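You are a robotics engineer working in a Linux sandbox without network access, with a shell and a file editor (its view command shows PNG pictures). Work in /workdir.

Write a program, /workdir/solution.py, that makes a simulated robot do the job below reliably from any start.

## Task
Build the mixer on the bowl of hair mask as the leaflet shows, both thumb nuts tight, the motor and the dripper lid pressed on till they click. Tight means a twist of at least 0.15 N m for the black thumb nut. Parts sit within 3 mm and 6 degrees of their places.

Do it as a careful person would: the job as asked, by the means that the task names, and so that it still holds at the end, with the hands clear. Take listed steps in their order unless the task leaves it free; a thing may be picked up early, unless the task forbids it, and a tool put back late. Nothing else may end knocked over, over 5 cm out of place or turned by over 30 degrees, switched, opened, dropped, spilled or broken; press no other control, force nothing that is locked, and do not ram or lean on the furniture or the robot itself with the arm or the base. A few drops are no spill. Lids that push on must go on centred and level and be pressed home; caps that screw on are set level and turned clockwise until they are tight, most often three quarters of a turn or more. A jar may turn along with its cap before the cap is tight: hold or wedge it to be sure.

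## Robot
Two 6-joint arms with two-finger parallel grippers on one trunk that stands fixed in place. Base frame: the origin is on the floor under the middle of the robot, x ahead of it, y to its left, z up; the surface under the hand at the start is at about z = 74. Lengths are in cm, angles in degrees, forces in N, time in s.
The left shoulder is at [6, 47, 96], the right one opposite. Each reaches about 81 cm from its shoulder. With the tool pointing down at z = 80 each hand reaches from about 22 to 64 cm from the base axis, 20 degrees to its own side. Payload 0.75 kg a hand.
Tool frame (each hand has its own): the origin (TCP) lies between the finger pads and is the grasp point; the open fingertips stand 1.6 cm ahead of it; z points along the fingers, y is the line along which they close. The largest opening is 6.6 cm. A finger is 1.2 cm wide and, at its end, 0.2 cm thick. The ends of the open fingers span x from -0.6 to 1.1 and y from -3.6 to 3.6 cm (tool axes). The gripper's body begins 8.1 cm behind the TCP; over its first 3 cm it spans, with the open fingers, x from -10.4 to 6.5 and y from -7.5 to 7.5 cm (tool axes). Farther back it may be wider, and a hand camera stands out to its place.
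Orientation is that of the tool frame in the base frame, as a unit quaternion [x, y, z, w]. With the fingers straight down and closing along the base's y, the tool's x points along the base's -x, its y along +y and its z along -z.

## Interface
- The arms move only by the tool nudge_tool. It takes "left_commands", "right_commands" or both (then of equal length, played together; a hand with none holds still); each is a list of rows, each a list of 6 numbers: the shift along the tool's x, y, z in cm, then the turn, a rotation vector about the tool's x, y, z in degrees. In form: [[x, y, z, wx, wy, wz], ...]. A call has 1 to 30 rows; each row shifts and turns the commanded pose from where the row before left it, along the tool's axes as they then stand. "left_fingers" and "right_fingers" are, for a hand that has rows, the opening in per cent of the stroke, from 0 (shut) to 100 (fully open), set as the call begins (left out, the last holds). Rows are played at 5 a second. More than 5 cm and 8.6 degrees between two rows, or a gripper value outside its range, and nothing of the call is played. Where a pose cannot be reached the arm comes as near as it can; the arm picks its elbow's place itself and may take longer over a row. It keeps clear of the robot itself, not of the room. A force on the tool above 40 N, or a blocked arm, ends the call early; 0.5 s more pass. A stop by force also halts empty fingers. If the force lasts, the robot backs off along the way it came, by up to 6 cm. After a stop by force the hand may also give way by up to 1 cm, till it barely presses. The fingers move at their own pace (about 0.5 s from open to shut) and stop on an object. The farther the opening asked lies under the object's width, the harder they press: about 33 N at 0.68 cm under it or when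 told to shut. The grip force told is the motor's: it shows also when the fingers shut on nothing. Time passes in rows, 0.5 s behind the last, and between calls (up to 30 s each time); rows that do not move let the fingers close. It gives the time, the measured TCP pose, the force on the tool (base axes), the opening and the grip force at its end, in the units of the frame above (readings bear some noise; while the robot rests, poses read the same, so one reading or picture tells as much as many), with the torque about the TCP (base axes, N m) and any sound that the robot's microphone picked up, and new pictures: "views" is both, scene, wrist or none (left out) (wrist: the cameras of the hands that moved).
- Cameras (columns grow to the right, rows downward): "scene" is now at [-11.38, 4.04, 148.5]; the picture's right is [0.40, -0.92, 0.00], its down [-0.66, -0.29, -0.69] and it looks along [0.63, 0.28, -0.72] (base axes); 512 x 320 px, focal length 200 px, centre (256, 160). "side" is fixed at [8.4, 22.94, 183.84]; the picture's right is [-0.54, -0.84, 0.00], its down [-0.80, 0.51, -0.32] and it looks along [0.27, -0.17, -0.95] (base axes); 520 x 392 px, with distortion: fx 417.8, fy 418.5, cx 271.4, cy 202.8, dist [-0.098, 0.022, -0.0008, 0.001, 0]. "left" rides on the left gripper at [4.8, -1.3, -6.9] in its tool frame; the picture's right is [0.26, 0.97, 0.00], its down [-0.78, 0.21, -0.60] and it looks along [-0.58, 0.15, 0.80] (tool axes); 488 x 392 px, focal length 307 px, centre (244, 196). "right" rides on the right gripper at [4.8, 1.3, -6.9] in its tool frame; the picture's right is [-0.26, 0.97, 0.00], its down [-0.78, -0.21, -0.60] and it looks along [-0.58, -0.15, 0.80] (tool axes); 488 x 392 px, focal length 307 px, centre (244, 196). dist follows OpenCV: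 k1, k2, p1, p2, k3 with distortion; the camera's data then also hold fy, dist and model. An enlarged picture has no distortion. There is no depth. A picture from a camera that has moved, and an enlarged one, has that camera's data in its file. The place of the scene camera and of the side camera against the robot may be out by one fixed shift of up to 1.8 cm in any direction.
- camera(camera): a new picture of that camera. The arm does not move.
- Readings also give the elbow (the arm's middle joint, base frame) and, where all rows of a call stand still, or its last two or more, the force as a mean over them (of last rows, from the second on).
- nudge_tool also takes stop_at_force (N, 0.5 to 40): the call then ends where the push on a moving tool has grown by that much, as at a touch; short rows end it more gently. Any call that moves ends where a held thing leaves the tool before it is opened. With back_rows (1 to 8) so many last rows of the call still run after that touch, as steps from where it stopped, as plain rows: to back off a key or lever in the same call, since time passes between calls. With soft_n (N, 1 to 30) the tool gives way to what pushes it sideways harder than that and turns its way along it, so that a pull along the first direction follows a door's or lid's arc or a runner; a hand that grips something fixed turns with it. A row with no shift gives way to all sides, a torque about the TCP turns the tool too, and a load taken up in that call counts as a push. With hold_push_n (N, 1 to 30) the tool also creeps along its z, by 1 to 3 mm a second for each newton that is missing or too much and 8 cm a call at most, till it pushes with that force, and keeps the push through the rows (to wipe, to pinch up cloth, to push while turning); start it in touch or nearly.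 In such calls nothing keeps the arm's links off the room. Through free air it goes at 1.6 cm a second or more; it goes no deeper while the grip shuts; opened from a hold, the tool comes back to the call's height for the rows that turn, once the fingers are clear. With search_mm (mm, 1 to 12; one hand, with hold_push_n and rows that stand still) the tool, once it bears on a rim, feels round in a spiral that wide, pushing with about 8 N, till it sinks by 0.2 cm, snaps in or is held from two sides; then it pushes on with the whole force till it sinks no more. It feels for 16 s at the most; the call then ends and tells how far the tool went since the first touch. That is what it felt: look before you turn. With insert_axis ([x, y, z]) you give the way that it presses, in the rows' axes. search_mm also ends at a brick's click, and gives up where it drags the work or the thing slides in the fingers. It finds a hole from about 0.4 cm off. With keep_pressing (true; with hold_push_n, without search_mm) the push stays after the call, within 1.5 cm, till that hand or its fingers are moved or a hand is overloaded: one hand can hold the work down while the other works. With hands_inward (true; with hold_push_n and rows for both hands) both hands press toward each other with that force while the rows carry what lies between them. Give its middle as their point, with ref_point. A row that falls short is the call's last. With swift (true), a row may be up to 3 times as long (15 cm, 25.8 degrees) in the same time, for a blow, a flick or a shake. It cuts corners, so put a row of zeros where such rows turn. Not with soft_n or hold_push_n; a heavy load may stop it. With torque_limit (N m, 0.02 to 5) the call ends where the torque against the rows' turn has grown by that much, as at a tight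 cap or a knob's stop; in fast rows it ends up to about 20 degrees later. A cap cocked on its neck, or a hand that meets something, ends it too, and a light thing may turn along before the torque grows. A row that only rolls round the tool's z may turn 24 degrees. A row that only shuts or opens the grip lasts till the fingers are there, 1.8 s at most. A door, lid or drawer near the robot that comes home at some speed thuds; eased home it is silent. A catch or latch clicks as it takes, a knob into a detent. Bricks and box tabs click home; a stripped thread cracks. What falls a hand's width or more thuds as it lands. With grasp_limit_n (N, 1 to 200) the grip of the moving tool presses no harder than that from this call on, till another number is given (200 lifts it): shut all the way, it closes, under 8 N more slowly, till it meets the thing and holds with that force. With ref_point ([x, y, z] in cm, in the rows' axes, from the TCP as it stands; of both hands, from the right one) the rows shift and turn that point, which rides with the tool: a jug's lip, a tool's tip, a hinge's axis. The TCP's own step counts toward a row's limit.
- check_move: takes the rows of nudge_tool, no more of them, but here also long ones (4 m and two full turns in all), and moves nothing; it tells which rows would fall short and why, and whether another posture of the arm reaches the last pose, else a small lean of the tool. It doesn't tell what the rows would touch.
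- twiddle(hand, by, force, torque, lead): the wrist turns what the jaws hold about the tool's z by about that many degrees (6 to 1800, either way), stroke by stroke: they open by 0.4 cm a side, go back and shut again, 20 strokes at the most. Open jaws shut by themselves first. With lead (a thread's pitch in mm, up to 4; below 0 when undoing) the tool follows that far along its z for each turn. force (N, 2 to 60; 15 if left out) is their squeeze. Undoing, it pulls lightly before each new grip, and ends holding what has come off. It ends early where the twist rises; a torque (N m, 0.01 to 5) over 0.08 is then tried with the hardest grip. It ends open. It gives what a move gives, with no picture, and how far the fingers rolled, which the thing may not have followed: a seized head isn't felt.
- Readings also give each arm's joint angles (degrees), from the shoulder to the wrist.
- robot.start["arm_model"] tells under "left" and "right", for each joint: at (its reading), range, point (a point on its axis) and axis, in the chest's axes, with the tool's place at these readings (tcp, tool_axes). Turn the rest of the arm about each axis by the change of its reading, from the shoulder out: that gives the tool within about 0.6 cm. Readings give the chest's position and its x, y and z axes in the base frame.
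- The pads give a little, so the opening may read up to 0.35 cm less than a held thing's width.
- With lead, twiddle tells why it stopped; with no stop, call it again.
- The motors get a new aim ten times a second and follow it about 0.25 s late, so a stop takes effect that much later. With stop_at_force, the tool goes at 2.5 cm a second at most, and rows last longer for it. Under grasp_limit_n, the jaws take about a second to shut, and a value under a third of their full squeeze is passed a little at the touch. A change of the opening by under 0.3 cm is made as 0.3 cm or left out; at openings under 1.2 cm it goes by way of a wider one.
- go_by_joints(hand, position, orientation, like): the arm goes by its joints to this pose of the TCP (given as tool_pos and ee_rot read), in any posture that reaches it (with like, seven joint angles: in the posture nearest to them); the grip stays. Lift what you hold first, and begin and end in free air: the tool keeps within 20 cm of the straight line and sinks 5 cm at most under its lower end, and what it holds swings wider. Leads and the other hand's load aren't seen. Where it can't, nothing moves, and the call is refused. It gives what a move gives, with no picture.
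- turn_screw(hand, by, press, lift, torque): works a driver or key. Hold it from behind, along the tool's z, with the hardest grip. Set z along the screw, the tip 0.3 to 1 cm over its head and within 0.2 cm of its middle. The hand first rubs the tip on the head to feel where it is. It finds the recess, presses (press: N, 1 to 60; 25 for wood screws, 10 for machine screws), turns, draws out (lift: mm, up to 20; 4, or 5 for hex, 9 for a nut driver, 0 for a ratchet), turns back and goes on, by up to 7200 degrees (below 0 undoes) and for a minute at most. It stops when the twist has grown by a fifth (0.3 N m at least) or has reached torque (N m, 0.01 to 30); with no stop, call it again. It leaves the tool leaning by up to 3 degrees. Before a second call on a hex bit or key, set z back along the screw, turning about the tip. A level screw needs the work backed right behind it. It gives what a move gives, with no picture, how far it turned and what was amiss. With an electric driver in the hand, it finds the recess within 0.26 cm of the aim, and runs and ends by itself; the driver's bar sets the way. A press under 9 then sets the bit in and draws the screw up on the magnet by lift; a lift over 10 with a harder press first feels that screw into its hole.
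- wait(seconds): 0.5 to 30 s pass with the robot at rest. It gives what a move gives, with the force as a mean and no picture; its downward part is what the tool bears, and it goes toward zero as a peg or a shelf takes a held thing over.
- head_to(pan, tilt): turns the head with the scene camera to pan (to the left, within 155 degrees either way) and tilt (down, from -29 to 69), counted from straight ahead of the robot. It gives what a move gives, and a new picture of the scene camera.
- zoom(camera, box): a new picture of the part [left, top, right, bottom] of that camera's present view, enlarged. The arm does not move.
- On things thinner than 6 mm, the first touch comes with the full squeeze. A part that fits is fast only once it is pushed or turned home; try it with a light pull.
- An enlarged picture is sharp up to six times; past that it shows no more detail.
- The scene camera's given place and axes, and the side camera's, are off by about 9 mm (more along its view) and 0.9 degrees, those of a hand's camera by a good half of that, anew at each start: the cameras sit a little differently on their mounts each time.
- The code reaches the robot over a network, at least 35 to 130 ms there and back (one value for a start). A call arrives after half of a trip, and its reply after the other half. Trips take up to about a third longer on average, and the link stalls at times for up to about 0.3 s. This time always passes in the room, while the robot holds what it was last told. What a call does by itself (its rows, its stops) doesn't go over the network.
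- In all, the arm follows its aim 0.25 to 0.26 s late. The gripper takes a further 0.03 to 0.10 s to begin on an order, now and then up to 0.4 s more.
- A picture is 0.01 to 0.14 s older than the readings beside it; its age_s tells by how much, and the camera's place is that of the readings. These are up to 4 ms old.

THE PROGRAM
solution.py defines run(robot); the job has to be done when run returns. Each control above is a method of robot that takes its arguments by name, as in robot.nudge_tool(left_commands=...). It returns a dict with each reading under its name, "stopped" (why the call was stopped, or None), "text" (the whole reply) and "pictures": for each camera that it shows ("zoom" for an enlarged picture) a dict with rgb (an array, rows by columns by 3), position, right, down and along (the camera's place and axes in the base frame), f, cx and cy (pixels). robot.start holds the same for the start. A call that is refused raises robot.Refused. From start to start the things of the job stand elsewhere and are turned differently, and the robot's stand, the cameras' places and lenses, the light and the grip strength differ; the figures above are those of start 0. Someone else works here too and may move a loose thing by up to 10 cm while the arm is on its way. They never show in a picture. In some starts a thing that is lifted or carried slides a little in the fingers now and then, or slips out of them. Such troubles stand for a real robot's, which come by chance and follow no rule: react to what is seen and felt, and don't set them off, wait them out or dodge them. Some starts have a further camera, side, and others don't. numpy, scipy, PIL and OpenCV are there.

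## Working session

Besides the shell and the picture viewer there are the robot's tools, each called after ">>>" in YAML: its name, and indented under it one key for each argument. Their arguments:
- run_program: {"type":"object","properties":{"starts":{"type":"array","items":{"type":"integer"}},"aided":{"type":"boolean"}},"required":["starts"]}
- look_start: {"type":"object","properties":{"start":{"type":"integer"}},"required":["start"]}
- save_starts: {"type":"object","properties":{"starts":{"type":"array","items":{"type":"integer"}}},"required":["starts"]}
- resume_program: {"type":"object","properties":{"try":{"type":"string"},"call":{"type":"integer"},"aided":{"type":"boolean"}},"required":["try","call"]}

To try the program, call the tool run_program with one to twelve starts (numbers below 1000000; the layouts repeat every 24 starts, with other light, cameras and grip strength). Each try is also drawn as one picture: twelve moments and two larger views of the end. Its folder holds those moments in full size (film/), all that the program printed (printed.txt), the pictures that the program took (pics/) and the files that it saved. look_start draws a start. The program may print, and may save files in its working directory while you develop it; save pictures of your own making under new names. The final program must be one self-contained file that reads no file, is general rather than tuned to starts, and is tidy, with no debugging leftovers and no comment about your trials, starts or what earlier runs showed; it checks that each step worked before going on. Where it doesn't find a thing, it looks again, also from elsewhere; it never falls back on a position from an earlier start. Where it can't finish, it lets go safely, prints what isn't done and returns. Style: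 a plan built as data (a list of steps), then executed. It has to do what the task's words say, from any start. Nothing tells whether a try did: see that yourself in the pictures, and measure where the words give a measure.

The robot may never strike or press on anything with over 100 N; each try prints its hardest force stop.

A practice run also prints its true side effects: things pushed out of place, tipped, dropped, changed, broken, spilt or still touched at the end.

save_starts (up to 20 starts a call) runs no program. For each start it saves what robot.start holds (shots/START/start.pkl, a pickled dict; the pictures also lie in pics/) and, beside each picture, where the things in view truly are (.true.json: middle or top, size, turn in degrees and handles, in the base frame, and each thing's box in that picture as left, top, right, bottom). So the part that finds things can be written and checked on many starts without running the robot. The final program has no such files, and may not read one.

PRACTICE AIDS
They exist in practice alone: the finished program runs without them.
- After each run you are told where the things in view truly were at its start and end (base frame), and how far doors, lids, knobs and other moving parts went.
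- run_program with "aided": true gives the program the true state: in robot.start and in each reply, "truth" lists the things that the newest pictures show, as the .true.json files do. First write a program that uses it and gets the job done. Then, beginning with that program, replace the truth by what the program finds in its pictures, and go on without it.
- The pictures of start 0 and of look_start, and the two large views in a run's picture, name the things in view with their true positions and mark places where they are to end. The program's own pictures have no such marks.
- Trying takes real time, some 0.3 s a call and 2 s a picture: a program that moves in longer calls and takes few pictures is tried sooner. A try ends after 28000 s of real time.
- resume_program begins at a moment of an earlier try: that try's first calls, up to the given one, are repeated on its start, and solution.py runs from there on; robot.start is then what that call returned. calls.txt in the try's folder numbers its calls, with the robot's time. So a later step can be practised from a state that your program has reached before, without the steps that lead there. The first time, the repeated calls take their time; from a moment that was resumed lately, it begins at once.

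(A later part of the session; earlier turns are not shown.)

```bash
cd /workdir && ls && wc -l src/*.py && cat src/h_table.py
```

```text
__pycache__
core.py
dev.py
dev_wrapper.py
exp0.py
exp1.py
exp2.py
harness.py
kin0.py
pics
runs
shots
solution.py
src
src_046
src_053
src_054
start0
tools
v
   134 src/a_base.py
   200 src/b_solids.py
   166 src/c_parts.py
   218 src/d_view.py
   147 src/e_belief.py
   269 src/f_arm.py
   135 src/g_grips.py
   106 src/h_spot.py
   265 src/h_table.py
   219 src/h_takestock.py
   202 src/i_ways.py
   185 src/j_hands.py
   307 src/k_fit.py
   280 src/m_job.py
  2833 total
# ---------------------------------------------------------------- the bench: what stands where, and looking at it

PICTURE = np.array([488.0, 392.0])
WRIST_FOCUS = 306.6
PARKED = {"left": (-20, -15, 100, 0, 85), "right": (-5, -15, 100, 0, 85)}
SAFE_Z = 87.0   # above all loose parts, wherever they may have got to
STIRS = ((0.05, 1.0), (0.3, 4.0), (1.0, 12.0), (2.2, 28.0))
TABLE = (Shape(box((20, 130), (-120, 130), (60, TABLE_Z))), shift())


class Bench:
    def __init__(self, robot):
        self.robot, self.belief = robot, Belief()
        self.left, self.right = self.arms = [Arm(robot, self.belief, side) for side in ("left", "right")]
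        self.left.mate, self.right.mate = self.right, self.left
        picture = robot.head_to(pan=12, tilt=50)["pictures"]["scene"]
        self.head = Node(self.belief, None, camera_frame(picture), doubt((1.3, 1.3, 1.5), 0.9))
        self.things = [Thing(self.belief, kind) for kind in STOCK]
        self.boards, self.bowl = self.all(*BOARDS), self.all(BOWL)[0]
        self.fitted, self.done, self.clutter, self.dragged = {"bowl": self.bowl}, set(), [], False

    def all(self, *kinds):
        return [thing for thing in self.things if thing.kind in kinds]

    def bodies(self, *without):
        """Everything that a hand must keep clear of, but for what the hands carry."""
        return [t.body for t in self.things if t not in without and t.root.parent not in self.arms] + [TABLE] + self.clutter

    def kin(self, thing):
        return [t for t in self.things if t is not thing and t.root is thing.root]

    def screens(self, thing):
        return [arm.body for arm in self.arms] + [t.screen for t in self.things if t is not thing and not t.missing]

    def over_board(self, points):
        """How far within a board's edge each point lies; negative beside the boards."""
        inside = [PLANK.hull.max(0)[:2] - np.abs(carry(inverse(board.frame), points)[:, :2]) for board in self.boards]
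        return np.max(np.min(inside, -1), 0)

    # looking

    def overview(self):
        """One large picture of the bench, pieced together from enlarged ones of the scene camera."""
        wide = View(self.robot.camera(camera="scene")["pictures"]["scene"], self.head.frame)
        self.clutter = clutter_in(wide)
        corners = np.clip(wide.project(list(product((23, 78), (-44, 74), (TABLE_Z, 84)))), 0, wide.size)
        tile = np.array([16, 10]) * round(wide.f / 36)
        counts = np.minimum(np.ceil(np.ptp(corners, axis=0) / tile).astype(int), wide.size // tile)
        first = np.clip((corners.min(0) + corners.max(0) - counts * tile) / 2, 0, wide.size - counts * tile).astype(int)

        def enlarged(corner):
            picture = self.robot.zoom(camera="scene", box=np.r_[corner, corner + tile].tolist())["pictures"]["zoom"]
            rgb, (x, y) = np.asarray(picture["rgb"]), corner
            wanted, given = (cv2.GaussianBlur(part.astype(np.float32) + 4, (0, 0), 5) for part in (
                wide.rgb[y:y + tile[1], x:x + tile[0]], cv2.resize(rgb, tile.tolist(), interpolation=cv2.INTER_AREA)))
            return dict(picture, rgb=np.clip(rgb * cv2.resize(wanted / given, rgb.shape[1::-1]), 0, 255).astype(np.uint8))

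        tiles = [[enlarged(first + tile * (i, j)) for i in range(counts[0])] for j in range(counts[1])]
        return View(dict(tiles[0][0], rgb=np.vstack([np.hstack([t["rgb"] for t in row]) for row in tiles])), self.head.frame)

    def snap(self, arm, things=(), most=5.0):
        """A picture from the hand's camera, enlarged so far that the things still fit in."""
        middle, half = PICTURE / 2, PICTURE / 2
        if things:
            pixels = []
            for thing in things:
                local = carry(inverse(arm.camera.frame) @ thing.frame, thing.kind.shape.hull)
                most = min(most, max(thing.kind.finest * local[:, 2].mean() / WRIST_FOCUS, 1))
                unsure = self.unsureness(arm.camera, thing, thing.centre)[1]
                margin = 6 + 2.5 * np.sqrt(np.trace(unsure[:3, :3]) / 2) * WRIST_FOCUS / max(local[:, 2].min(), 4)
                flat = local[:, :2] / np.maximum(local[:, 2:], 1) * WRIST_FOCUS + PICTURE / 2
                pixels += [flat.min(0) - margin, flat.max(0) + margin]
            low, high = np.clip([np.min(pixels, 0), np.max(pixels, 0)], 0, PICTURE)
            half = PICTURE / 2 * np.clip(((high - low) / PICTURE).max(), 1 / most, 1)
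            middle = np.clip((low + high) / 2, half, PICTURE - half)
        picture = self.robot.zoom(camera=arm.side, box=np.r_[middle - half, middle + half].tolist())["pictures"]["zoom"]
        arm.note_picture(picture)
        return View(picture, arm.camera.frame)

    def unsureness(self, camera, node, pivot, across=np.inf):
        """How a node moves against a camera with the belief's figures, and the covariance of that.

        The fewer pixels the node spans, the less its size in the picture tells about its distance."""
        slopes = node.motion(pivot) - camera.motion(pivot)
        ray = pivot - camera.frame[:3, 3]
        jitter = doubt((0.015, 0.015, (0.004 + 1.2 / across) * length(ray)), 0.15, rotation_of(turn_between(UP, ray)))
        return slopes, slopes @ self.belief.cov @ slopes.T + jitter

    def match(self, view, kind, frame, unsure):
        """The best fit of a part's edges within its uncertainty."""
        shape, firm = kind.shape, np.linalg.inv(unsure)
        axis, scale = frame[:3, 2], view.scale(carry(frame, shape.centre))
        sideways = np.sqrt(np.linalg.eigvalsh(view.frame[:3, :2].T @ unsure[:3, :3] @ view.frame[:3, :2])[-1])
        spin = np.sqrt(axis @ unsure[3:, 3:] @ axis)
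        lean = np.sqrt(max(np.trace(unsure[3:, 3:]) - spin ** 2, 0) / 2)
        pace = min(kind.period / 3, 40 / shape.half[0]) if kind.period else 360
        count = int(min(2.5 * spin, kind.period / 2) / pace + 0.4)
        starts = [frame @ turn(2, k * pace) for k in range(-count, count + 1)]
        if lean > 8:
            leans = np.vstack([np.zeros((1, 2))] + [ring(15 * k, 6 * k) for k in range(1, int(lean / 7.5) + 1)])
            starts = [nudged(start, np.r_[0, 0, 0, frame[:3, :2] @ way], carry(frame, shape.centre))
                      for start in starts for way in leans]
        ray = carry(frame, shape.centre) - view.eye
        deep, swell = np.sqrt(unit(ray) @ unsure[:3, :3] @ unit(ray)), 6 * length(ray) / (shape.radius * scale)
        count = int(min(2.5 * deep / swell, 3))
        starts = [shift(*unit(ray) * k * max(swell, 0.8 * deep)) @ start for start in starts for k in range(-count, count + 1)]
        if 2.5 * sideways * scale > 8 or len(starts) > 5:
            stride = 2 if sideways * scale < 30 else 4
            starts = [found for _, found in sorted((view.slide(shape, start, 3 * sideways * scale, stride) for start in starts),
                                                   key=lambda slid: -slid[0])[:3]] + [frame]
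        warp = np.radians(min(lean, 6)) + 0.01 * np.sqrt(np.trace(unsure[:3, :3]))
        loose = scale * (min(sideways, 0.1) + warp * shape.radius)
        reaches = (20, 14, 8, 5, 3, 2) if loose > 10 else (12, 8, 4, 2) if loose > 4 else (7, 4, 2)
        fits = [fit_edges(view, shape, start, firm, reaches, frame) for start in starts]
        if loose > 4:
            fits.append(fit_edges(view, shape, frame, firm, (6, 4, 2)))
        expected = view.outline(shape, frame)[3].sum()
        for fit in fits:
            fit.score *= min(fit.seen / (0.7 * expected + 1), 1)
        away = [difference(fit.frame, frame, shape.centre) for fit in fits]
        return max(zip(fits, away), key=lambda pair: pair[0].score - 0.004 * pair[1] @ firm @ pair[1])[0]

    def measure(self, camera, view, thing, least=0.33):
        """Finds a thing in a picture and takes that into the belief.

        Gives the score of the match, 0 if the thing isn't there, and None where too little of it can be seen."""
        view.frame, view.screens = camera.frame, self.screens(thing)
        scale = view.scale(thing.centre)
        slopes, unsure = self.unsureness(camera, thing, thing.centre, 2 * thing.kind.shape.radius * scale)
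        if thing.missing or view.outline(*thing.body)[3].sum() < 12 + min(0.6 * scale * np.sqrt(np.trace(unsure[:3, :3])), 30):
            return None
        fit = self.match(view, thing.kind, thing.frame, unsure)
        step = difference(fit.frame, thing.frame, thing.kind.shape.centre)
        surprise = step @ np.linalg.solve(unsure, step)
        if fit.score - 0.003 * max(surprise - 12, 0) < least or surprise > 60:
            return 0 if fit.seen > 60 else None
        self.belief.absorb(slopes, unsure, step, fit.spread)
        return fit.score - 0.002 * surprise

    def measure_fingers(self, arm, view):
        """The fingers in a picture tell how the camera sits on the hand."""
        shape, view.frame, view.screens = fingertips(round(arm.gap, 2)), arm.camera.frame, []
        slopes, unsure = self.unsureness(arm.camera, arm, carry(arm.frame, shape.centre))
        fit = self.match(view, Kind("fingers", shape), arm.frame, unsure)
        if fit.score > 0.52:
            self.belief.absorb(slopes, unsure, difference(fit.frame, arm.frame, shape.centre), fit.spread)

    def find(self, camera, view, thing):
        """Measures a thing that may have moved, a little or else a good deal. The farther, the better it has to match."""
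        thing.stir(*STIRS[0])
        outcomes = [(0, self.belief.state())]
        for level, stir in enumerate(STIRS):
            with self.belief.trial():
                if level:
                    thing.stir(*stir)
                score = self.measure(camera, view, thing, 0.21 + 0.055 * level)
                if score and thing.out_of_pads:
                    score = 0
                if score is None and len(outcomes) == 1:
                    return None
                if score:
                    outcomes.append((score - 0.055 * level, self.belief.state()))
            if score and score > 0.42:
                break
        score, state = max(outcomes, key=lambda outcome: outcome[0])
        self.belief.go_back(state)
        return score

    def look(self, arm, thing, kin=(), most=5.0):
        """Takes a picture of a thing and gives what find gives. Its kin are measured too, and may vouch for it."""
        view = self.snap(arm, [thing], most)
        found = self.find(arm.camera, view, thing)
        vouched = [self.measure(arm.camera, view, other) for other in kin]
        return found or (None if any(vouched) else found)

    # moving about

    def swept(self, arm, postures, gap):
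        """For each posture, balls that fill the arm, its hand and its load."""
        balls = hand_balls(round(max(arm.gap, gap or 0), 1))
        if arm.load:
            balls = np.vstack([balls, spread_balls(arm.load.local, filling_of(arm.load.kind))])
        return np.concatenate([spread_balls(arm.tool_at(postures), balls), arm.limb_balls(postures)], -2)

    def clearance(self, arm, postures, gap=None, limit=3.0, without=()):
        """For each posture, how far the arm, its hand and its load stay from everything."""
        balls = self.swept(arm, postures, gap)
        others = [arm.mate.body] + ([arm.mate.load.body] if arm.mate.load else [])
        limbs = arm.mate.limb_balls(arm.mate.joints)
        large = balls[..., balls.reshape(-1, balls.shape[-2], 4)[0, :, 3] > 2, None, :]
        apart = (np.linalg.norm(large[..., :3] - limbs[:, :3], axis=-1) - large[..., 3] - limbs[:, 3]).min((-1, -2))
        return np.minimum(room_for(balls, self.bodies(*without) + others, limit), apart)

    def route(self, arm, goal, gap=None):
        """Postures to pass on the way to a goal posture, and by how much that way falls short of a safe distance."""
        options = []
        for first, last in sorted(product((0, 6, 12, 20, 28), repeat=2), key=sum):
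            corners = np.array([arm.joints, arm.raised(arm.joints, first), arm.raised(goal, last), goal])
            if np.isfinite(strain(corners[1:3][[first > 0, last > 0]])).all():
                counts = [int(np.abs(b - a) @ (0.5, 0.5, 0.4, 0.15, 0.2, 0.08)) + 1 for a, b in zip(corners, corners[1:])]
                way = np.vstack([np.linspace(a, b, n, endpoint=False) for a, b, n in zip(corners, corners[1:], counts)] + [goal])
                room, tips = self.clearance(arm, way, gap), arm.tool_at(way)[:, :3, 3]
                ends = [room[k] + 0.25 * np.linalg.norm(tips - tips[k], axis=1) - 0.2 for k in (0, -1)]
                low = lowest(self.swept(arm, way, gap))
                floors = [low[k] + np.linalg.norm((tips - tips[k])[:, :2], axis=1) - 4 for k in (0, -1)]
                dip = min(0.1 * (np.minimum(np.minimum(*floors), SAFE_Z - 1) - low).max(), 0.5)
                options.append((max((np.minimum(np.minimum(*ends), 2.5) - room).max(), dip), corners[1:]))
                if options[-1][0] <= 0:
                    break
        short, corners = min(options, key=lambda option: option[0])
        return corners, short

    def travel(self, arm, goal, gap=None):
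        """Takes the arm to a posture by a free way, slowly where that is narrow."""
        arm.anchor()
        corners, short = self.route(arm, goal, gap)
        if short > 2.1:
            raise Mishap(f"no free way for the {arm.side} arm")
        arm.parent.loosen(0.35 * abs(overhang(goal) - overhang(arm.joints)), 0)
        if arm.follow(corners, 1.2 if short < 0.8 else 0.5, 2, gap=gap):
            raise Mishap(f"the {arm.side} arm was stopped on its way")

    def park(self, arm):
        goal = np.r_[PARKED[arm.side], np.clip(arm.joints[5], -90, 90)]
        if np.abs(arm.joints - goal)[:3].max() > 5:
            self.travel(arm, goal)

    def vantages(self, arm, point, distance, elevation=90):
        """Postures from which the hand's camera sees a point from about an elevation, the easiest first."""
        tools = np.array([turn(2, heading) @ turn(1, 180 + tilt) @ turn(2, roll - heading) for tilt in (0, 15, 30, 45, 60)
                          for heading in range(0, 360, 45 if tilt else 360) for roll in range(0, 360, 30)])
        sight = carry(arm.lens, distance * unit(np.array([0, -0.25, 1])))
        tools[:, :3, 3] = point - tools[:, :3, :3] @ sight
        back = unit((tools @ arm.lens)[:, :3, 3] - point)
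        low = np.maximum(SAFE_Z - lowest(spread_balls(tools, hand_balls(STROKE))), 0)
        tools[:, :3, 3] += back * (low / np.maximum(back[:, 2], 0.3))[:, None]
        postures = arm.solve(tools)
        cost = strain(postures) + low / 20 + np.abs(postures - arm.joints)[:, 3:].max(1) / 400
        cost += (360 / elevation * (np.sin(np.radians(elevation)) - back[:, 2])) ** 2 / 4
        order = np.argsort(cost)[:min(np.isfinite(cost).sum(), 120)]
        return postures[order][self.clearance(arm, postures[order], STROKE, 4.0) > 3.5]

    def tour(self, arm, point, distance, count, elevation=90):
        """Takes the hand's camera to see a point, each time from another side."""
        options = self.vantages(arm, point, distance, elevation)
        sights = unit((arm.tool_at(options) @ arm.lens)[:, :3, 3] - point)
        cost = np.linspace(0, 90 / elevation, len(options))
        for _ in range(min(count, len(options))):
            best = cost.argmin()
            self.travel(arm, options[best], STROKE)
            yield
            cost += 3 * np.maximum(1 - np.linalg.norm(sights - sights[best], axis=1) / 0.6, 0)
            cost += np.abs(options - options[best]).max(1) / 150

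    def inspect(self, arm, thing, views=1, least=0.0):
        """Measures a thing and its kin from above, and from other sides if need be."""
        seen = 0
        for _ in self.tour(arm, thing.centre, 15 + thing.kind.shape.radius, views + 2):
            seen += (self.look(arm, thing, self.kin(thing), 4.0 if seen else 2.0) or 0) > least
            if seen == views:
                break
        if not seen:
            raise Lost(thing)
```

```bash
cd /workdir && cat src/m_job.py
```

```text
# ---------------------------------------------------------------- the job


def stud_strain(bench, frame):
    """How awkward it is to turn the nuts, were the bowl at this frame."""
    tools = np.array([[frame @ shift(*xy, z) @ turn(1, 180) for z in (15, 19.5)] for xy in STUDS])
    return np.min([strain(arm.solve(tools) * (1, 1, 1, 1, 1, 0)).max(1) for arm in bench.arms], 0).max()


def draw_bowl_near(bench, step):
    """Where the hands can't get straight over the nuts, draws the bowl nearer by its rim."""
    bowl = bench.bowl
    for _ in range(3):
        if stud_strain(bench, bowl.frame) < 0.4:
            return
        bench.inspect(bench.left, bowl)
        others = [t.body for t in bench.things if t.root is not bowl]
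        wall = np.array([(*xy, z, 0.3) for radius, z in ((6.1, 0.4), (6.5, 2.5), (7, 5), (7.5, 8.5)) for xy in ring(radius, 48)])
        options = []
        for way in (shift(x, y) for x in np.arange(-20, 0.1, 1.0) for y in np.arange(-10, 14.1, 1.0)):
            if (way @ bowl.frame)[0, 3] > 37 and stud_strain(bench, shift(0.7, -0.7) @ way @ bowl.frame) < 0.3:
                sweep = np.array([shift(*share * way[:3, 3]) @ bowl.frame for share in (0.25, 0.5, 0.75, 1)])
                room = room_for(spread_balls(sweep, wall), others, 2.0).min()
                if room > 0.3:
                    options.append((length(way[:3, 3]) - 1.5 * room, way))
        if not options:
            raise Mishap("there is no room to draw the bowl nearer")
        way = min(options, key=lambda option: option[0])[1]
        side = turn(2, np.degrees(np.arctan2(way[1, 3], way[0, 3])) - yaw_of(bowl.frame)) @ shift(7.5, 0, 8.4)
        holds = inverse(np.array([side @ turn(1, 180 + lean) @ turn(2, np.array([90, -90])) for lean in (6, 13, 20)]))
        onward = reach_costs(bench, bench.left, bowl, holds, np.full(3, 1.2), way @ bowl.frame, 1.0)
        arm, hold, width = easiest(bench, bowl, Grips(holds, np.full(3, 1.2), np.array([0, 0.4, 1.0])), onward)
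        reach_for(bench, arm, bowl, hold, width)
        arm.fingers(0)
        start = arm.frame
        arm.glide(way @ start, 0.12, free=False)
        bowl.local = shift(*(arm.frame - start)[:2, 3]) @ bowl.local
        bowl.loosen((0.5, 0.5, 0.01), (0.01, 0.01, 8))
        arm.relax()
        withdraw(arm, opening(width))
        bench.inspect(arm, bowl, 2)
    if stud_strain(bench, bowl.frame) >= 0.4:
        raise Mishap("the bowl stays too far away")


def put_away(bench, arm):
    """Frees a hand. The drip pin would roll, so it goes back into its holder where that can be done."""
    thing, board = arm.load, bench.boards[0]
    if thing.kind is PIN:
        step = Step("drip pin put away", None, seats=(PIN_IN_HOLDER,), entry=5.6, slides=3.3)
        with suppress(Mishap):
            check_load(bench, arm)
            move, seat = Ways(bench, thing, step, board).next_move(arm)
            if move == "fit":
                with Descent(bench, arm, step, board, seat) as descent:
                    lay(descent)
                thing.attach(None, thing.frame, doubt(0.3, 2.0))
                return
    if arm.load:
        put_down(bench, arm)
    else:
        lose(bench, thing)


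def hook_nearer(bench, thing):
    """Puts the drip pin into the hole of a part that no hand gets at, and slides the part to a better place."""
    pin, corners = bench.all(PIN)[0], carry(thing.frame, thing.kind.shape.hull)
    seat = inverse(thing.frame) @ shift(*thing.centre[:2], corners[:, 2].min() + 0.5)
    with bring(bench, pin, Step("hook", None, seats=(seat,), entry=np.ptp(corners[:, 2]) - 0.5, slant=70), thing) as descent:
        arm = descent.arm
        way = slide_way(bench, arm, thing, descent.tool(0))
        descent.line_up()
        descent.feel_down()
        start = arm.frame
        arm.glide(way @ start, 0.15, free=False)
        thing.local = shift(*(arm.frame - start)[:2, 3]) @ thing.local
        thing.stir(0.3, 20.0)
    put_away(bench, arm)


def fetch_nearer(bench, thing):
    """Gets a part that no good grip reaches to where the hands have more choice."""
    holed = thing.kind in (NUT, BUSH, ORANGE, BLUE, CAP, DRIPPER) and abs(wrap(tilt_of(thing.frame), 180)) < 12
    try:
        grip = rough_grip(bench, thing)
    except Mishap:
        if not holed:
            raise
        grip = None
    if holed and (grip is None or len(thing.failed_grips) % 3 == 2):
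        hook_nearer(bench, thing)
    else:
        lift_nearer(bench, thing, *grip)


def bring(bench, thing, step, base):
    """Takes a part from where it lies to the hand that can fit it. Gives the descent that is left to do."""
    if thing.missing:
        search(bench, thing)
    ways = None
    for _ in range(8):
        arm = next((arm for arm in bench.arms if arm.load), None)
        if arm is None:
            arm = bench.left if thing.centre[1] > 3 else bench.right
            bench.park(arm.mate)
            if thing.parent is None:
                identify(bench, arm, thing)
            else:
                bench.inspect(arm, thing, 2)
            lift = max(thing.kind.lift, step.entry + 0.5 if thing.parent else 0)
            ways = Ways(bench, thing, step, base)
            grip = ways.first_grip(lift)
            if grip is None:
                fetch_nearer(bench, thing)
                continue
            arm, hold, width = grip
            pick(bench, arm, thing, hold, width, lift)
        ways = ways or Ways(bench, thing, step, base)
        move, target = ways.next_move(arm)
        if move == "fit":
            return Descent(bench, arm, step, base, target)
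        {"stage": stage, "pass": hand_over}[move](bench, arm, target)
    raise Mishap(f"the {thing.kind.name} does not get to its place")


def mount(bench, step):
    """Fetches a part and puts it on its seat."""
    spare = [thing for thing in bench.all(step.kind) if thing not in bench.fitted.values()]
    thing = min(spare, key=lambda t: (t.parent is None, t.missing, t.tries, length(t.centre - bench.bowl.centre)))
    thing.tries += 1
    if not any(arm.load for arm in bench.arms):
        bench.park(bench.right)
        bench.inspect(bench.left, bench.fitted[step.base])
    with bring(bench, thing, step, bench.fitted[step.base]) as descent:
        thing.seat = descent.seat
        step.finish(descent)
    check_seat(bench, descent.arm, thing, step.proud)
    bench.fitted[step.name] = thing
    if step.kind is LID and thing.seat[0, 0] < 0:
        bench.fitted["beater 1"], bench.fitted["beater 2"] = bench.fitted["beater 2"], bench.fitted["beater 1"]


@dataclass
class Step:
    name: str
    action: object
    base: str = "bowl"    # the fitted part that carries the new one, or that the step works on
    kind: Kind = None
    seats: tuple = ()     # the new part's frame in its base's; either one where there are two
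    entry: float = 0.0    # how far above its seat it first may touch
    finish: object = lay
    proud: float = 0.0    # how far above its seat it may stay for now
    slant: float = 110    # the greatest angle between the hand and the part's axis
    guide: str = ""       # the shaft that it slides down on
    slides: float = 0.0   # from how far above its seat it slides home by itself
    tries: int = 8
    vital: bool = True    # the work can't go on without it


PLAN = [
    Step("survey of the bench", survey, tries=3),
    Step("bowl within reach", draw_bowl_near, tries=1, vital=False),
    *[Step(f"beater {n}", mount, "bowl", BEATER, (shift(*xy, 1.3),), entry=2.5) for n, xy in enumerate(SHAFTS, 1)],
    Step("bowl within reach, with the beaters out of its way", draw_bowl_near, tries=3, vital=False),
    Step("lid", mount, "bowl", LID, (shift(z=9.3), shift(z=9.3) @ turn(2, 180)), entry=3.8),
    *[Step(f"bush {n}", mount, "lid", BUSH, (shift(*xy, -0.49),), entry=3.0, guide=f"beater {n}")
      for n, xy in enumerate(SHAFTS, 1)],
    *[Step(f"orange gear {n}", mount, "lid", ORANGE, (shift(*xy, 0.91),), entry=1.6, guide=f"beater {n}")
      for n, xy in enumerate(SHAFTS, 1)],
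    Step("blue gear", mount, "lid", BLUE, (shift(*DRIVE, 0.9),), entry=2.4),
    Step("cover", mount, "lid", COVER, (shift(),), entry=4.2, proud=0.1),
    Step("thumb nut 1", mount, "lid", NUT, (shift(*STUDS[0], 3.26),), entry=0.9, finish=start_nut, proud=THREAD, slant=5),
    Step("thumb nut 1 tight", tighten_nut, "thumb nut 1", tries=4),
    Step("thumb nut 2", mount, "lid", NUT, (shift(*STUDS[1], 3.26),), entry=0.9, finish=start_nut, proud=THREAD, slant=5),
    Step("thumb nut 2 tight", tighten_nut, "thumb nut 2", tries=4),
    Step("thumb nut 1 still tight", tighten_nut, "thumb nut 1", tries=3, vital=False),
    Step("lid square on the bowl", square_lid, "cover", tries=2, vital=False),
    Step("motor", mount, "cover", MOTOR, (shift(*DRIVE, 3.26),), entry=1.6, finish=snap_on, proud=0.2, slant=50),
    Step("motor clicked", press_home, "motor", tries=2, vital=False),
    Step("dripper", mount, "lid", DRIPPER, (shift(*SPOUT, -1.2),), entry=1.2),
    Step("dripper lid", mount, "dripper", CAP, (shift(z=5.7),), entry=0.5, finish=snap_on, proud=0.2, slant=50),
    Step("dripper lid clicked", press_home, "dripper lid", tries=2, vital=False),
    Step("drip pin", mount, "dripper lid", PIN, (shift(z=1.5 - 5.52),), entry=5.6, slant=95, slides=3.3),
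    Step("lid still square", square_lid, "motor", tries=2, vital=False),
]


def take_back(bench, thing):
    """Counts a part as not fitted any more."""
    for name in [name for name, fitted in bench.fitted.items() if fitted is thing is not bench.bowl]:
        del bench.fitted[name]
        bench.done.discard(name)


def lose(bench, thing):
    """Gives a thing up as missing, unless fitted parts ride on it that would hide it. A clicked lid goes with its dripper."""
    capped = [cap for cap in bench.all(CAP) if cap.clicked and cap in bench.fitted.values()]
    thing = thing.parent if thing in capped else thing
    if all(t.parent is not thing or t.kind is BEATER or t in capped for t in bench.fitted.values()):
        for rider in bench.things:
            if rider.parent is thing and rider not in bench.fitted.values():
                lose(bench, rider)
        fallen = shift(z=TABLE_Z - carry(thing.frame, thing.kind.shape.hull)[:, 2].min()) @ thing.frame
        thing.false_places.append(fallen[:2, 3])
        thing.attach(None, fallen, doubt(1.0, 10.0))
        thing.missing = True
        take_back(bench, thing)


def back_off(bench, arm):
    """Takes a hand out of a tight place, upward or backward."""
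    for _ in range(2):
        ways = np.array([arm.joints, arm.raised(arm.joints, 4), arm.solve(arm.frame @ shift(z=-4))])
        halves = bench.clearance(arm, (ways + arm.joints) / 2, limit=1.5)
        room = np.where(np.isfinite(strain(ways)), bench.clearance(arm, ways, limit=1.5) + halves, -np.inf)
        if room.argmax():
            arm.follow([ways[room.argmax()]], 0.3, free=False)


def recover(bench, mishap, start_anew):
    """Gets the hands clear after a mishap, and finds again what was lost."""
    for arm in sorted(bench.arms, key=lambda arm: bool(arm.load)):
        thing = arm.load
        if thing:
            arm.fingers(0)
            if arm.gap < 0.2:
                let_go(arm, opening(arm.width))
                lose(bench, thing)
        back_off(bench, arm)
    for arm in bench.arms:
        if arm.load and start_anew:
            with suppress(Mishap):
                put_away(bench, arm)
    lost = mishap.thing if isinstance(mishap, Lost) and mishap.thing.parent not in bench.arms else None
    if lost and lost.root is not bench.bowl:
        lose(bench, lost)
    if lost or start_anew or any(thing.missing for thing in bench.things):
        view = overlook(bench)
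        if not follow_bowl(bench, view) and lost and not lost.missing:
            lose(bench, lost)
        review(bench, bench.head, view)
    if bench.bowl.missing:
        search(bench, bench.bowl)


def execute(bench, plan):
    """Works through the plan, always at the first step that isn't done. Gives the names of the steps that failed."""
    setbacks, passed_over = Counter(), []
    while todo := [step for step in plan if step.name not in bench.done and step.name not in passed_over]:
        step = todo[0]
        try:
            for arm in bench.arms:
                if arm.load and arm.load.kind is not step.kind:
                    put_away(bench, arm)
            step.action(bench, step)
            bench.done.add(step.name)
        except (*TROUBLES, bench.robot.Refused) as mishap:
            print(f"{step.name}: {mishap}")
            setbacks[step.name] += 1
            with suppress(*TROUBLES, bench.robot.Refused):
                recover(bench, mishap, setbacks[step.name] % 3 == 0)
            if setbacks[step.name] >= step.tries:
                if step.vital:
                    break
                passed_over.append(step.name)
        for dripper in bench.all(DRIPPER):
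            if tilt_of(dripper.local) > 7:
                take_back(bench, dripper)
    return [step.name for step in plan if step.name not in bench.done]


def run(robot):
    bench = Bench(robot)
    undone = execute(bench, PLAN)
    for arm in bench.arms:
        with suppress(*TROUBLES, robot.Refused):
            if arm.load:
                put_away(bench, arm)
            bench.park(arm)
    print("Not done: " + ", ".join(undone) if undone else "The mixer is built.")
```

```bash
cd /workdir && cat src/h_takestock.py src/h_spot.py
```

```text
# ---------------------------------------------------------------- finding the things

LIKELY = {HOLDER_BOARD: 0.15, PEG_BOARD: 0.15, LEAFLET: 0.15, BOWL: 0.2, ORANGE: 0.25, BLUE: 0.25, PIN: 0.25, BEATER: 0.27}
RIVALS = ((HOLDER_BOARD,), (PEG_BOARD,), (LEAFLET,), (BOWL, LID, COVER, MOTOR, DRIPPER),
          (ORANGE, BLUE, CAP, NUT, BUSH, PIN), (BEATER,))
LEAFLET_PLACES = list(product((72, 88), (0, 16, 32)))
GAPS = (6.6, 5.0, 3.6, 6.6, 4.3, 5.8, 6.6, 3.0)


def ground(bench, thing, frame, camera):
    """Takes a sighting into the belief: the thing rests on a board or on the table, and flat if it is clear of all edges."""
    kind, eye = thing.kind, camera.frame[:3, 3]

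    def lowered(frame, level):
        ray = carry(frame, kind.shape.centre) - eye
        return shift(*ray * (level - carry(frame, kind.shape.hull)[:, 2].min()) / ray[2]) @ frame

    raised = lowered(frame, BOARD_Z)
    inside = bench.over_board(carry(raised, np.vstack([kind.shape.centre, kind.shape.hull])))
    on_board = kind not in STEADY and inside[0] > 0 and (inside.min() > 0 or abs(wrap(tilt_of(frame), 90)) < 8)
    level = BOARD_Z if on_board else TABLE_Z
    if kind in STEADY or (inside.min() > 0.7 or inside.max() < -0.9) and abs(wrap(tilt_of(frame), 180)) < 12:
        frame = nudged(frame, np.r_[0, 0, 0, turn_between(frame[:3, 2], UP * frame[2, 2])], carry(frame, kind.shape.centre))
        height, lean = (0.04, 0.25) if kind.keyed else (0.25, 3.0)
    else:
        height, lean = 0.4, 3.0 if kind.keyed else 9.0
    spin = 50 if kind is BOWL else 4 if kind.keyed else 30 if tilt_of(frame) < 12 else 9
    thing.put(lowered(frame, level), camera, (0.4, 0.4, height), (lean, lean, spin))


def home_of(bench, thing):
    """Where a thing was last seen, or else the board that its like lie on."""
    return thing.centre if thing.centre[2] > 50 else bench.boards[thing.kind in (BEATER, BUSH, LID)].centre


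def look_for(bench, camera, things, found):
    """Shares sightings out among missing things, the likeliest first. The rest are kept as leads."""
    def worth(thing, seen):
        centre = carry(seen.frame, thing.kind.shape.centre)
        astray = length((centre - home_of(bench, thing))[:2]) * (thing.kind not in STEADY)
        doubted = sum(length(centre[:2] - place) < 3 for place in thing.false_places)
        unlikely = (0.25 if camera is bench.head else 0.04) * np.clip((astray - 22) / 20, 0, 1) + 0.0001 * astray
        return seen.score - unlikely - 0.08 * doubted

    offers = [(worth(thing, seen), thing, seen) for thing in things for seen in found if seen.kind is thing.kind]
    for score, thing, seen in sorted(offers, key=lambda offer: -offer[0]):
        if thing.missing and is_free(thing.kind, seen.frame, bench.screens(thing)):
            if score > LIKELY.get(thing.kind, 0.3):
                state = bench.belief.state()
                ground(bench, thing, seen.frame, camera)
                twins = [twin.body for twin in bench.all(thing.kind) if twin is not thing and not twin.missing]
                if not is_free(thing.kind, thing.frame, twins):
                    bench.belief.go_back(state)
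            elif score > (0.17 if camera is bench.head else 0.22):
                thing.leads.append((score, carry(seen.frame, thing.kind.shape.centre)))


def review(bench, camera, view):
    """Checks the loose parts that a picture should show, and then looks for all that is missing."""
    view.frame = camera.frame
    for thing in bench.things:
        if thing.parent is None and not thing.missing and thing.kind not in STEADY:
            view.screens = []
            whole = view.outline(*thing.body)[3].sum()
            view.screens = bench.screens(thing)
            in_picture = view.holds(view.project(carry(thing.frame, thing.kind.shape.hull))).all()
            if in_picture and view.outline(*thing.body)[3].sum() > 0.75 * whole:
                thing.missing = True
                found = sightings(view, thing.kind, [thing.centre], 2.0, [thing.frame], 3)
                look_for(bench, camera, [thing], found)
                thing.missing &= all(seen.score < 0.16 for seen in found)
    spacing = 16 if camera is bench.head else 6
    places = [(x, y) for x in range(23 + spacing // 2, 73, spacing) for y in range(-46 + spacing // 2, 82, spacing)]
    for kinds in RIVALS:
        view.screens, missing, found = bench.screens(None), [thing for thing in bench.all(*kinds) if thing.missing], []
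        for kind in dict.fromkeys(thing.kind for thing in missing):
            holder = [bench.boards[0].frame @ PIN_IN_HOLDER] * (kind is PIN)
            held = [seen for seen in sightings(view, PIN, [], 0, holder) if seen.score > 0.35]
            found += held or sightings(view, kind, LEAFLET_PLACES if kind is LEAFLET else places, 0.6 * spacing)
        look_for(bench, camera, missing, found)


def search(bench, thing):
    """Looks for a missing thing with the hands' cameras: where it seems to be, else ever farther from its home."""
    home, followed = home_of(bench, thing), []
    grid = map(np.array, product((32, 46, 60), range(-34, 72, 15), (BOARD_Z,)))
    points = [home] + sorted(grid, key=lambda point: length(home - point))
    while thing.missing and points:
        for score, lead in sorted(thing.leads, key=lambda lead: -lead[0]):
            if score > 0.17 + 0.02 * len(followed) and all(length(lead - other) > 3 for other in followed):
                followed.append(lead)
                points.insert(0, lead)
                break
        point = points.pop(0)
        arm = bench.left if point[1] > 5 else bench.right
        if not arm.load:
            bench.park(arm.mate)
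            for _ in bench.tour(arm, point, 21, 1):
                review(bench, arm.camera, bench.snap(arm))
    thing.leads = []
    if thing.missing:
        raise Mishap(f"the {thing.kind.name} is not to be found")


def overlook(bench):
    for arm in bench.arms:
        bench.park(arm)
    return bench.overview()


def follow_bowl(bench, view):
    """Finds the bowl with what is built on it in a picture of the whole bench. Tells whether it has been moved."""
    mark = bench.fitted.get("cover") or bench.fitted.get("lid")
    if mark is None:
        return False
    before, best, outcome = mark.frame, 0.0, None
    for far, angle, least in ((4, 25, 0.3), (6, 75, 0.36)):
        with bench.belief.trial():
            bench.bowl.loosen((far, far, 0.02), (0.05, 0.05, angle))
            score = bench.measure(bench.head, view, mark, least) or 0
            if score > best + 0.05:
                moved = length(difference(mark.frame, before) * (1, 1, 0, 0, 0, 0.15)) > 1.5
                best, outcome = score, bench.belief.state() if moved else None
        if best > 0.5:
            break
    if outcome:
        bench.belief.go_back(outcome)
        bench.bowl.loosen((0.4, 0.4, 0.01), (0.01, 0.01, 2))
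    return bool(outcome)


def calibrate(bench, arm, targets):
    """Looks at large things from postures far apart, and so learns the errors of the arm and its camera."""
    looks, before = [], bench.belief.cov.copy()
    for gap, thing in zip(GAPS, [thing for thing in targets if not thing.missing] * len(GAPS)):
        options = bench.vantages(arm, thing.centre, 15 + 1.2 * thing.kind.shape.radius)
        if len(options):
            apart = [np.linalg.norm((options - joints) * (1, 1, 1, 1, 1, 0.5), axis=1) for joints, *_ in looks]
            bench.travel(arm, options[np.min(apart, 0).argmax() if looks else 0], gap)
            view = bench.snap(arm)
            looks.append((arm.joints, arm.gap, view))

    def take_in(first, least):
        """Goes through the looks from one of them on. Gives how well they agree with each other."""
        agreement = 0.0
        for arm.joints, arm.gap, view in looks[first:] + looks[:first]:
            bench.measure_fingers(arm, view)
            view.frame, view.screens = arm.camera.frame, [arm.body]
            shown = {thing: view.outline(*thing.body)[3].sum() for thing in bench.all(BOWL, LID, COVER, MOTOR, *BOARDS)}
            for thing in sorted(shown, key=shown.get, reverse=True):
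                if shown[thing] > least:
                    agreement += max((bench.measure(arm.camera, view, thing) or 0) - 0.3, 0) * shown[thing]
        return agreement

    def tried(first):
        with bench.belief.trial():
            return take_in(first, 130)

    first = max(range(len(looks)), key=tried, default=0)
    take_in(first, 130)
    bench.belief.cov = before
    take_in(first, 60)
    arm.note(arm.reply)
    bench.park(arm)


def survey(bench, step):
    review(bench, bench.head, overlook(bench))
    for thing in bench.all(*STEADY):
        if thing.missing:
            search(bench, thing)
    calibrate(bench, bench.right, bench.all(COVER, MOTOR))
    calibrate(bench, bench.left, bench.all(BOWL, LID))
    for thing in bench.things:
        if thing.missing:
            search(bench, thing)


def afloat(bench, thing):
    """How far a loose part seems to hang over what it should rest on, or to be sunk in it."""
    corners = carry(thing.frame, thing.kind.shape.hull)
    inside, bottom = bench.over_board(corners), corners[:, 2].min()
    return abs(bottom - np.clip(bottom, BOARD_Z if inside.min() > 0.3 else TABLE_Z, BOARD_Z if inside.max() > -0.3 else TABLE_Z))


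def identify(bench, arm, thing):
    """Looks closely at a loose part from two sides, to be sure of how it lies."""
    looks, guesses = [], []
    for _ in bench.tour(arm, thing.centre, 15 + thing.kind.shape.radius, 2):
        if not looks:
            review(bench, arm.camera, bench.snap(arm))
        if thing.missing:
            raise Lost(thing)
        view = bench.snap(arm, [thing], 2.5)
        view.screens = bench.screens(thing)
        looks.append((arm.joints, view))
        for seen in sightings(view, thing.kind, [thing.centre], 1.2, [thing.frame], 2):
            novel = all(length(other[:3, 2] - seen.frame[:3, 2]) > 0.15 for _, other in guesses)
            if len(guesses) < 3 + 2 * len(looks) and novel:
                guesses.append((arm.joints, seen.frame))

    def adopt(guess):
        """Takes a guess into the belief. Gives the length of the edges that bear it out."""
        arm.joints, frame = guess
        ground(bench, thing, frame, arm.camera)
        evidence = 0.0
        for arm.joints, view in looks:
            score = bench.measure(arm.camera, view, thing, 0.27)
            evidence += max((score or 0) - 0.22, 0) * np.sqrt(view.outline(*thing.body)[3].sum())
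        return evidence * np.exp(-2.5 * afloat(bench, thing) ** 2)

    def tried(guess):
        with bench.belief.trial():
            return adopt(guess) * (1.1 if tilt_of(thing.frame) < 35 else 1)

    if not guesses or adopt(max(guesses, key=tried)) < 0.8:
        raise Lost(thing)


# ---------------------------------------------------------------- making out parts in a picture


@dataclass
class Sighting:
    kind: Kind
    frame: np.ndarray
    score: float


@cache
def resting_frames(kind):
    """For each tilt at which a part may lie, its frames at all turns, with its middle over the origin."""
    shape, found = kind.shape, []
    for tilt in kind.rests:
        upright = tilt % 180 == 0
        whole = kind.period if upright else 360
        count = max(int(whole / np.clip(40 / max(shape.half[:2 if upright else 3]), 5, 30)), 1)
        frame = turn(1, tilt) @ turn(2, 0 if upright else kind.period / 2)
        frame = shift(*-carry(frame, shape.centre)[:2], -carry(frame, shape.hull)[:, 2].min()) @ frame
        found.append(turn(2, (np.arange(count) / count - 0.5) * whole) @ frame)
    return found


def rating(edges, tints):
    return (edges + 0.15) * np.sqrt(np.clip(tints, 0, 0.6))


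def hunches(view, kind, rests, place, radius):
    """Rough matches of a part that lies in one of some ways within a radius of a place on the bench."""
    shape, scale = kind.shape, view.scale(place)
    stride = 2 if shape.radius * scale < 70 else 4 if shape.radius * scale < 180 else 8
    span, frames = int(radius * scale / stride) + 1, shift(*place) @ rests
    if not view.holds(view.project(place), -stride * span / 2) or view.tint_votes(shape, frames[0], span, stride).max() < 0.16:
        return
    blend = np.mean if kind is BEATER else np.min
    votes = np.array([rating(blend(view.edge_votes(shape, frame, span, stride), 0), view.tint_votes(shape, frame, span, stride))
                      for frame in frames])
    for _ in range(4):
        k, row, column = cheapest(-votes)
        centre = carry(frames[k], shape.centre)
        moved = view.on_level(view.project(centre) + stride * (np.array([column, row]) - span), centre[2])
        yield Sighting(kind, shift(*moved - centre) @ frames[k], float(votes.max()))
        if kind in BOARDS:
            votes[np.abs(wrap(np.arange(len(votes)) - k, len(votes))) < 3] = 0
        else:
            apart = int(0.6 * shape.half[0] * scale / stride) + 2
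            votes[:, max(row - apart, 0):row + apart, max(column - apart, 0):column + apart] = 0


def sharpened(view, kind, frame):
    """Fits a rough match closely, and rates it by its edges and its colours. Most parts stand upright."""
    shape = kind.shape
    size = shape.radius * view.scale(carry(frame, shape.centre))
    firm = np.linalg.inv(doubt(1.0, (0.5, 0.5, 10) if kind in STEADY else 12))
    reaches = (26, 18, 12, 8, 4, 2) if size > 100 else (8, 6, 4, 2) if size > 40 else (4, 3, 2)
    fit = fit_edges(view, shape, frame, firm, reaches)
    edges = (fit.worst + fit.score * fit.seen / (fit.seen + 10)) / 2 + 0.06 * (tilt_of(fit.frame) < 35)
    tints = view.tint_votes(shape, fit.frame, 0, 2)[0, 0]
    return Sighting(kind, fit.frame, float(rating(edges, tints)))


def is_free(kind, frame, bodies):
    """Whether a part can be at a frame without lying within another part."""
    parts = [body for body in bodies if PLANK not in body[0].solids or kind in BOARDS]
    for shape, other in parts:
        if shape is kind.shape and length(carry(frame - other, shape.centre)[:2]) < 1.6 and frame[:3, 2] @ other[:3, 2] > 0.85:
            return False
    return np.mean(room_for(spread_balls(frame, filling_of(kind) * (1, 1, 1, 0))[:, None], parts) < 0.3) < 0.35


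def clutter_in(view):
    """Folded clothes beside the work: large patches that are much less red than the table, as low blocks."""
    red, green, _ = np.moveaxis(np.log(view.rgb.astype(np.float32) + 6), 2, 0)
    bare = list(product(range(70, 86, 2), range(-50, -10, 2), (TABLE_Z,)))
    columns, rows = np.clip(view.project(bare), 0, view.size - 1).astype(int).T
    count, patches = cv2.connectedComponents(np.uint8(red - green < np.median((red - green)[rows, columns]) - 0.28))
    blocks = []
    for patch in range(1, count):
        pixels = np.argwhere(patches == patch)[:, ::-1]
        if len(pixels) > 150:
            outline = np.array([view.on_level(pixel, TABLE_Z + 2)[:2] for pixel in cv2.convexHull(pixels)[:, 0]])
            if np.ptp(outline, axis=0).min() > 16 and outline[:, 1].min() > 45:
                blocks.append((Shape(prism(outline, TABLE_Z, TABLE_Z + 3.5, None)), shift()))
    return blocks


def sightings(view, kind, places, radius, guesses=(), count=10):
    """Frames at which the picture may show a part, near the places or at the guesses, the likeliest first."""
    screens, view.screens, frames = view.screens, [], list(guesses)
    level = TABLE_Z if kind in STEADY else BOARD_Z
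    for rests in resting_frames(kind):
        chosen = []
        rough = [hunch for place in places for hunch in hunches(view, kind, rests, np.r_[place[:2], level], radius)]
        for hunch in sorted(rough, key=lambda hunch: -hunch.score):
            apart = [difference(hunch.frame, other, kind.shape.centre) * (1, 1, 1, 0, 0, 0.02 * kind.shape.radius * kind.keyed)
                     for other in chosen[:count]]
            novel = all(length(way) > 0.3 * kind.shape.radius for way in apart)
            if len(chosen) < count and novel and is_free(kind, hunch.frame, screens):
                chosen.append(hunch.frame)
        frames += chosen
    view.screens = screens
    found = [sharpened(view, kind, frame) for frame in frames]
    return sorted((seen for seen in found if is_free(kind, seen.frame, screens)), key=lambda seen: -seen.score)
```

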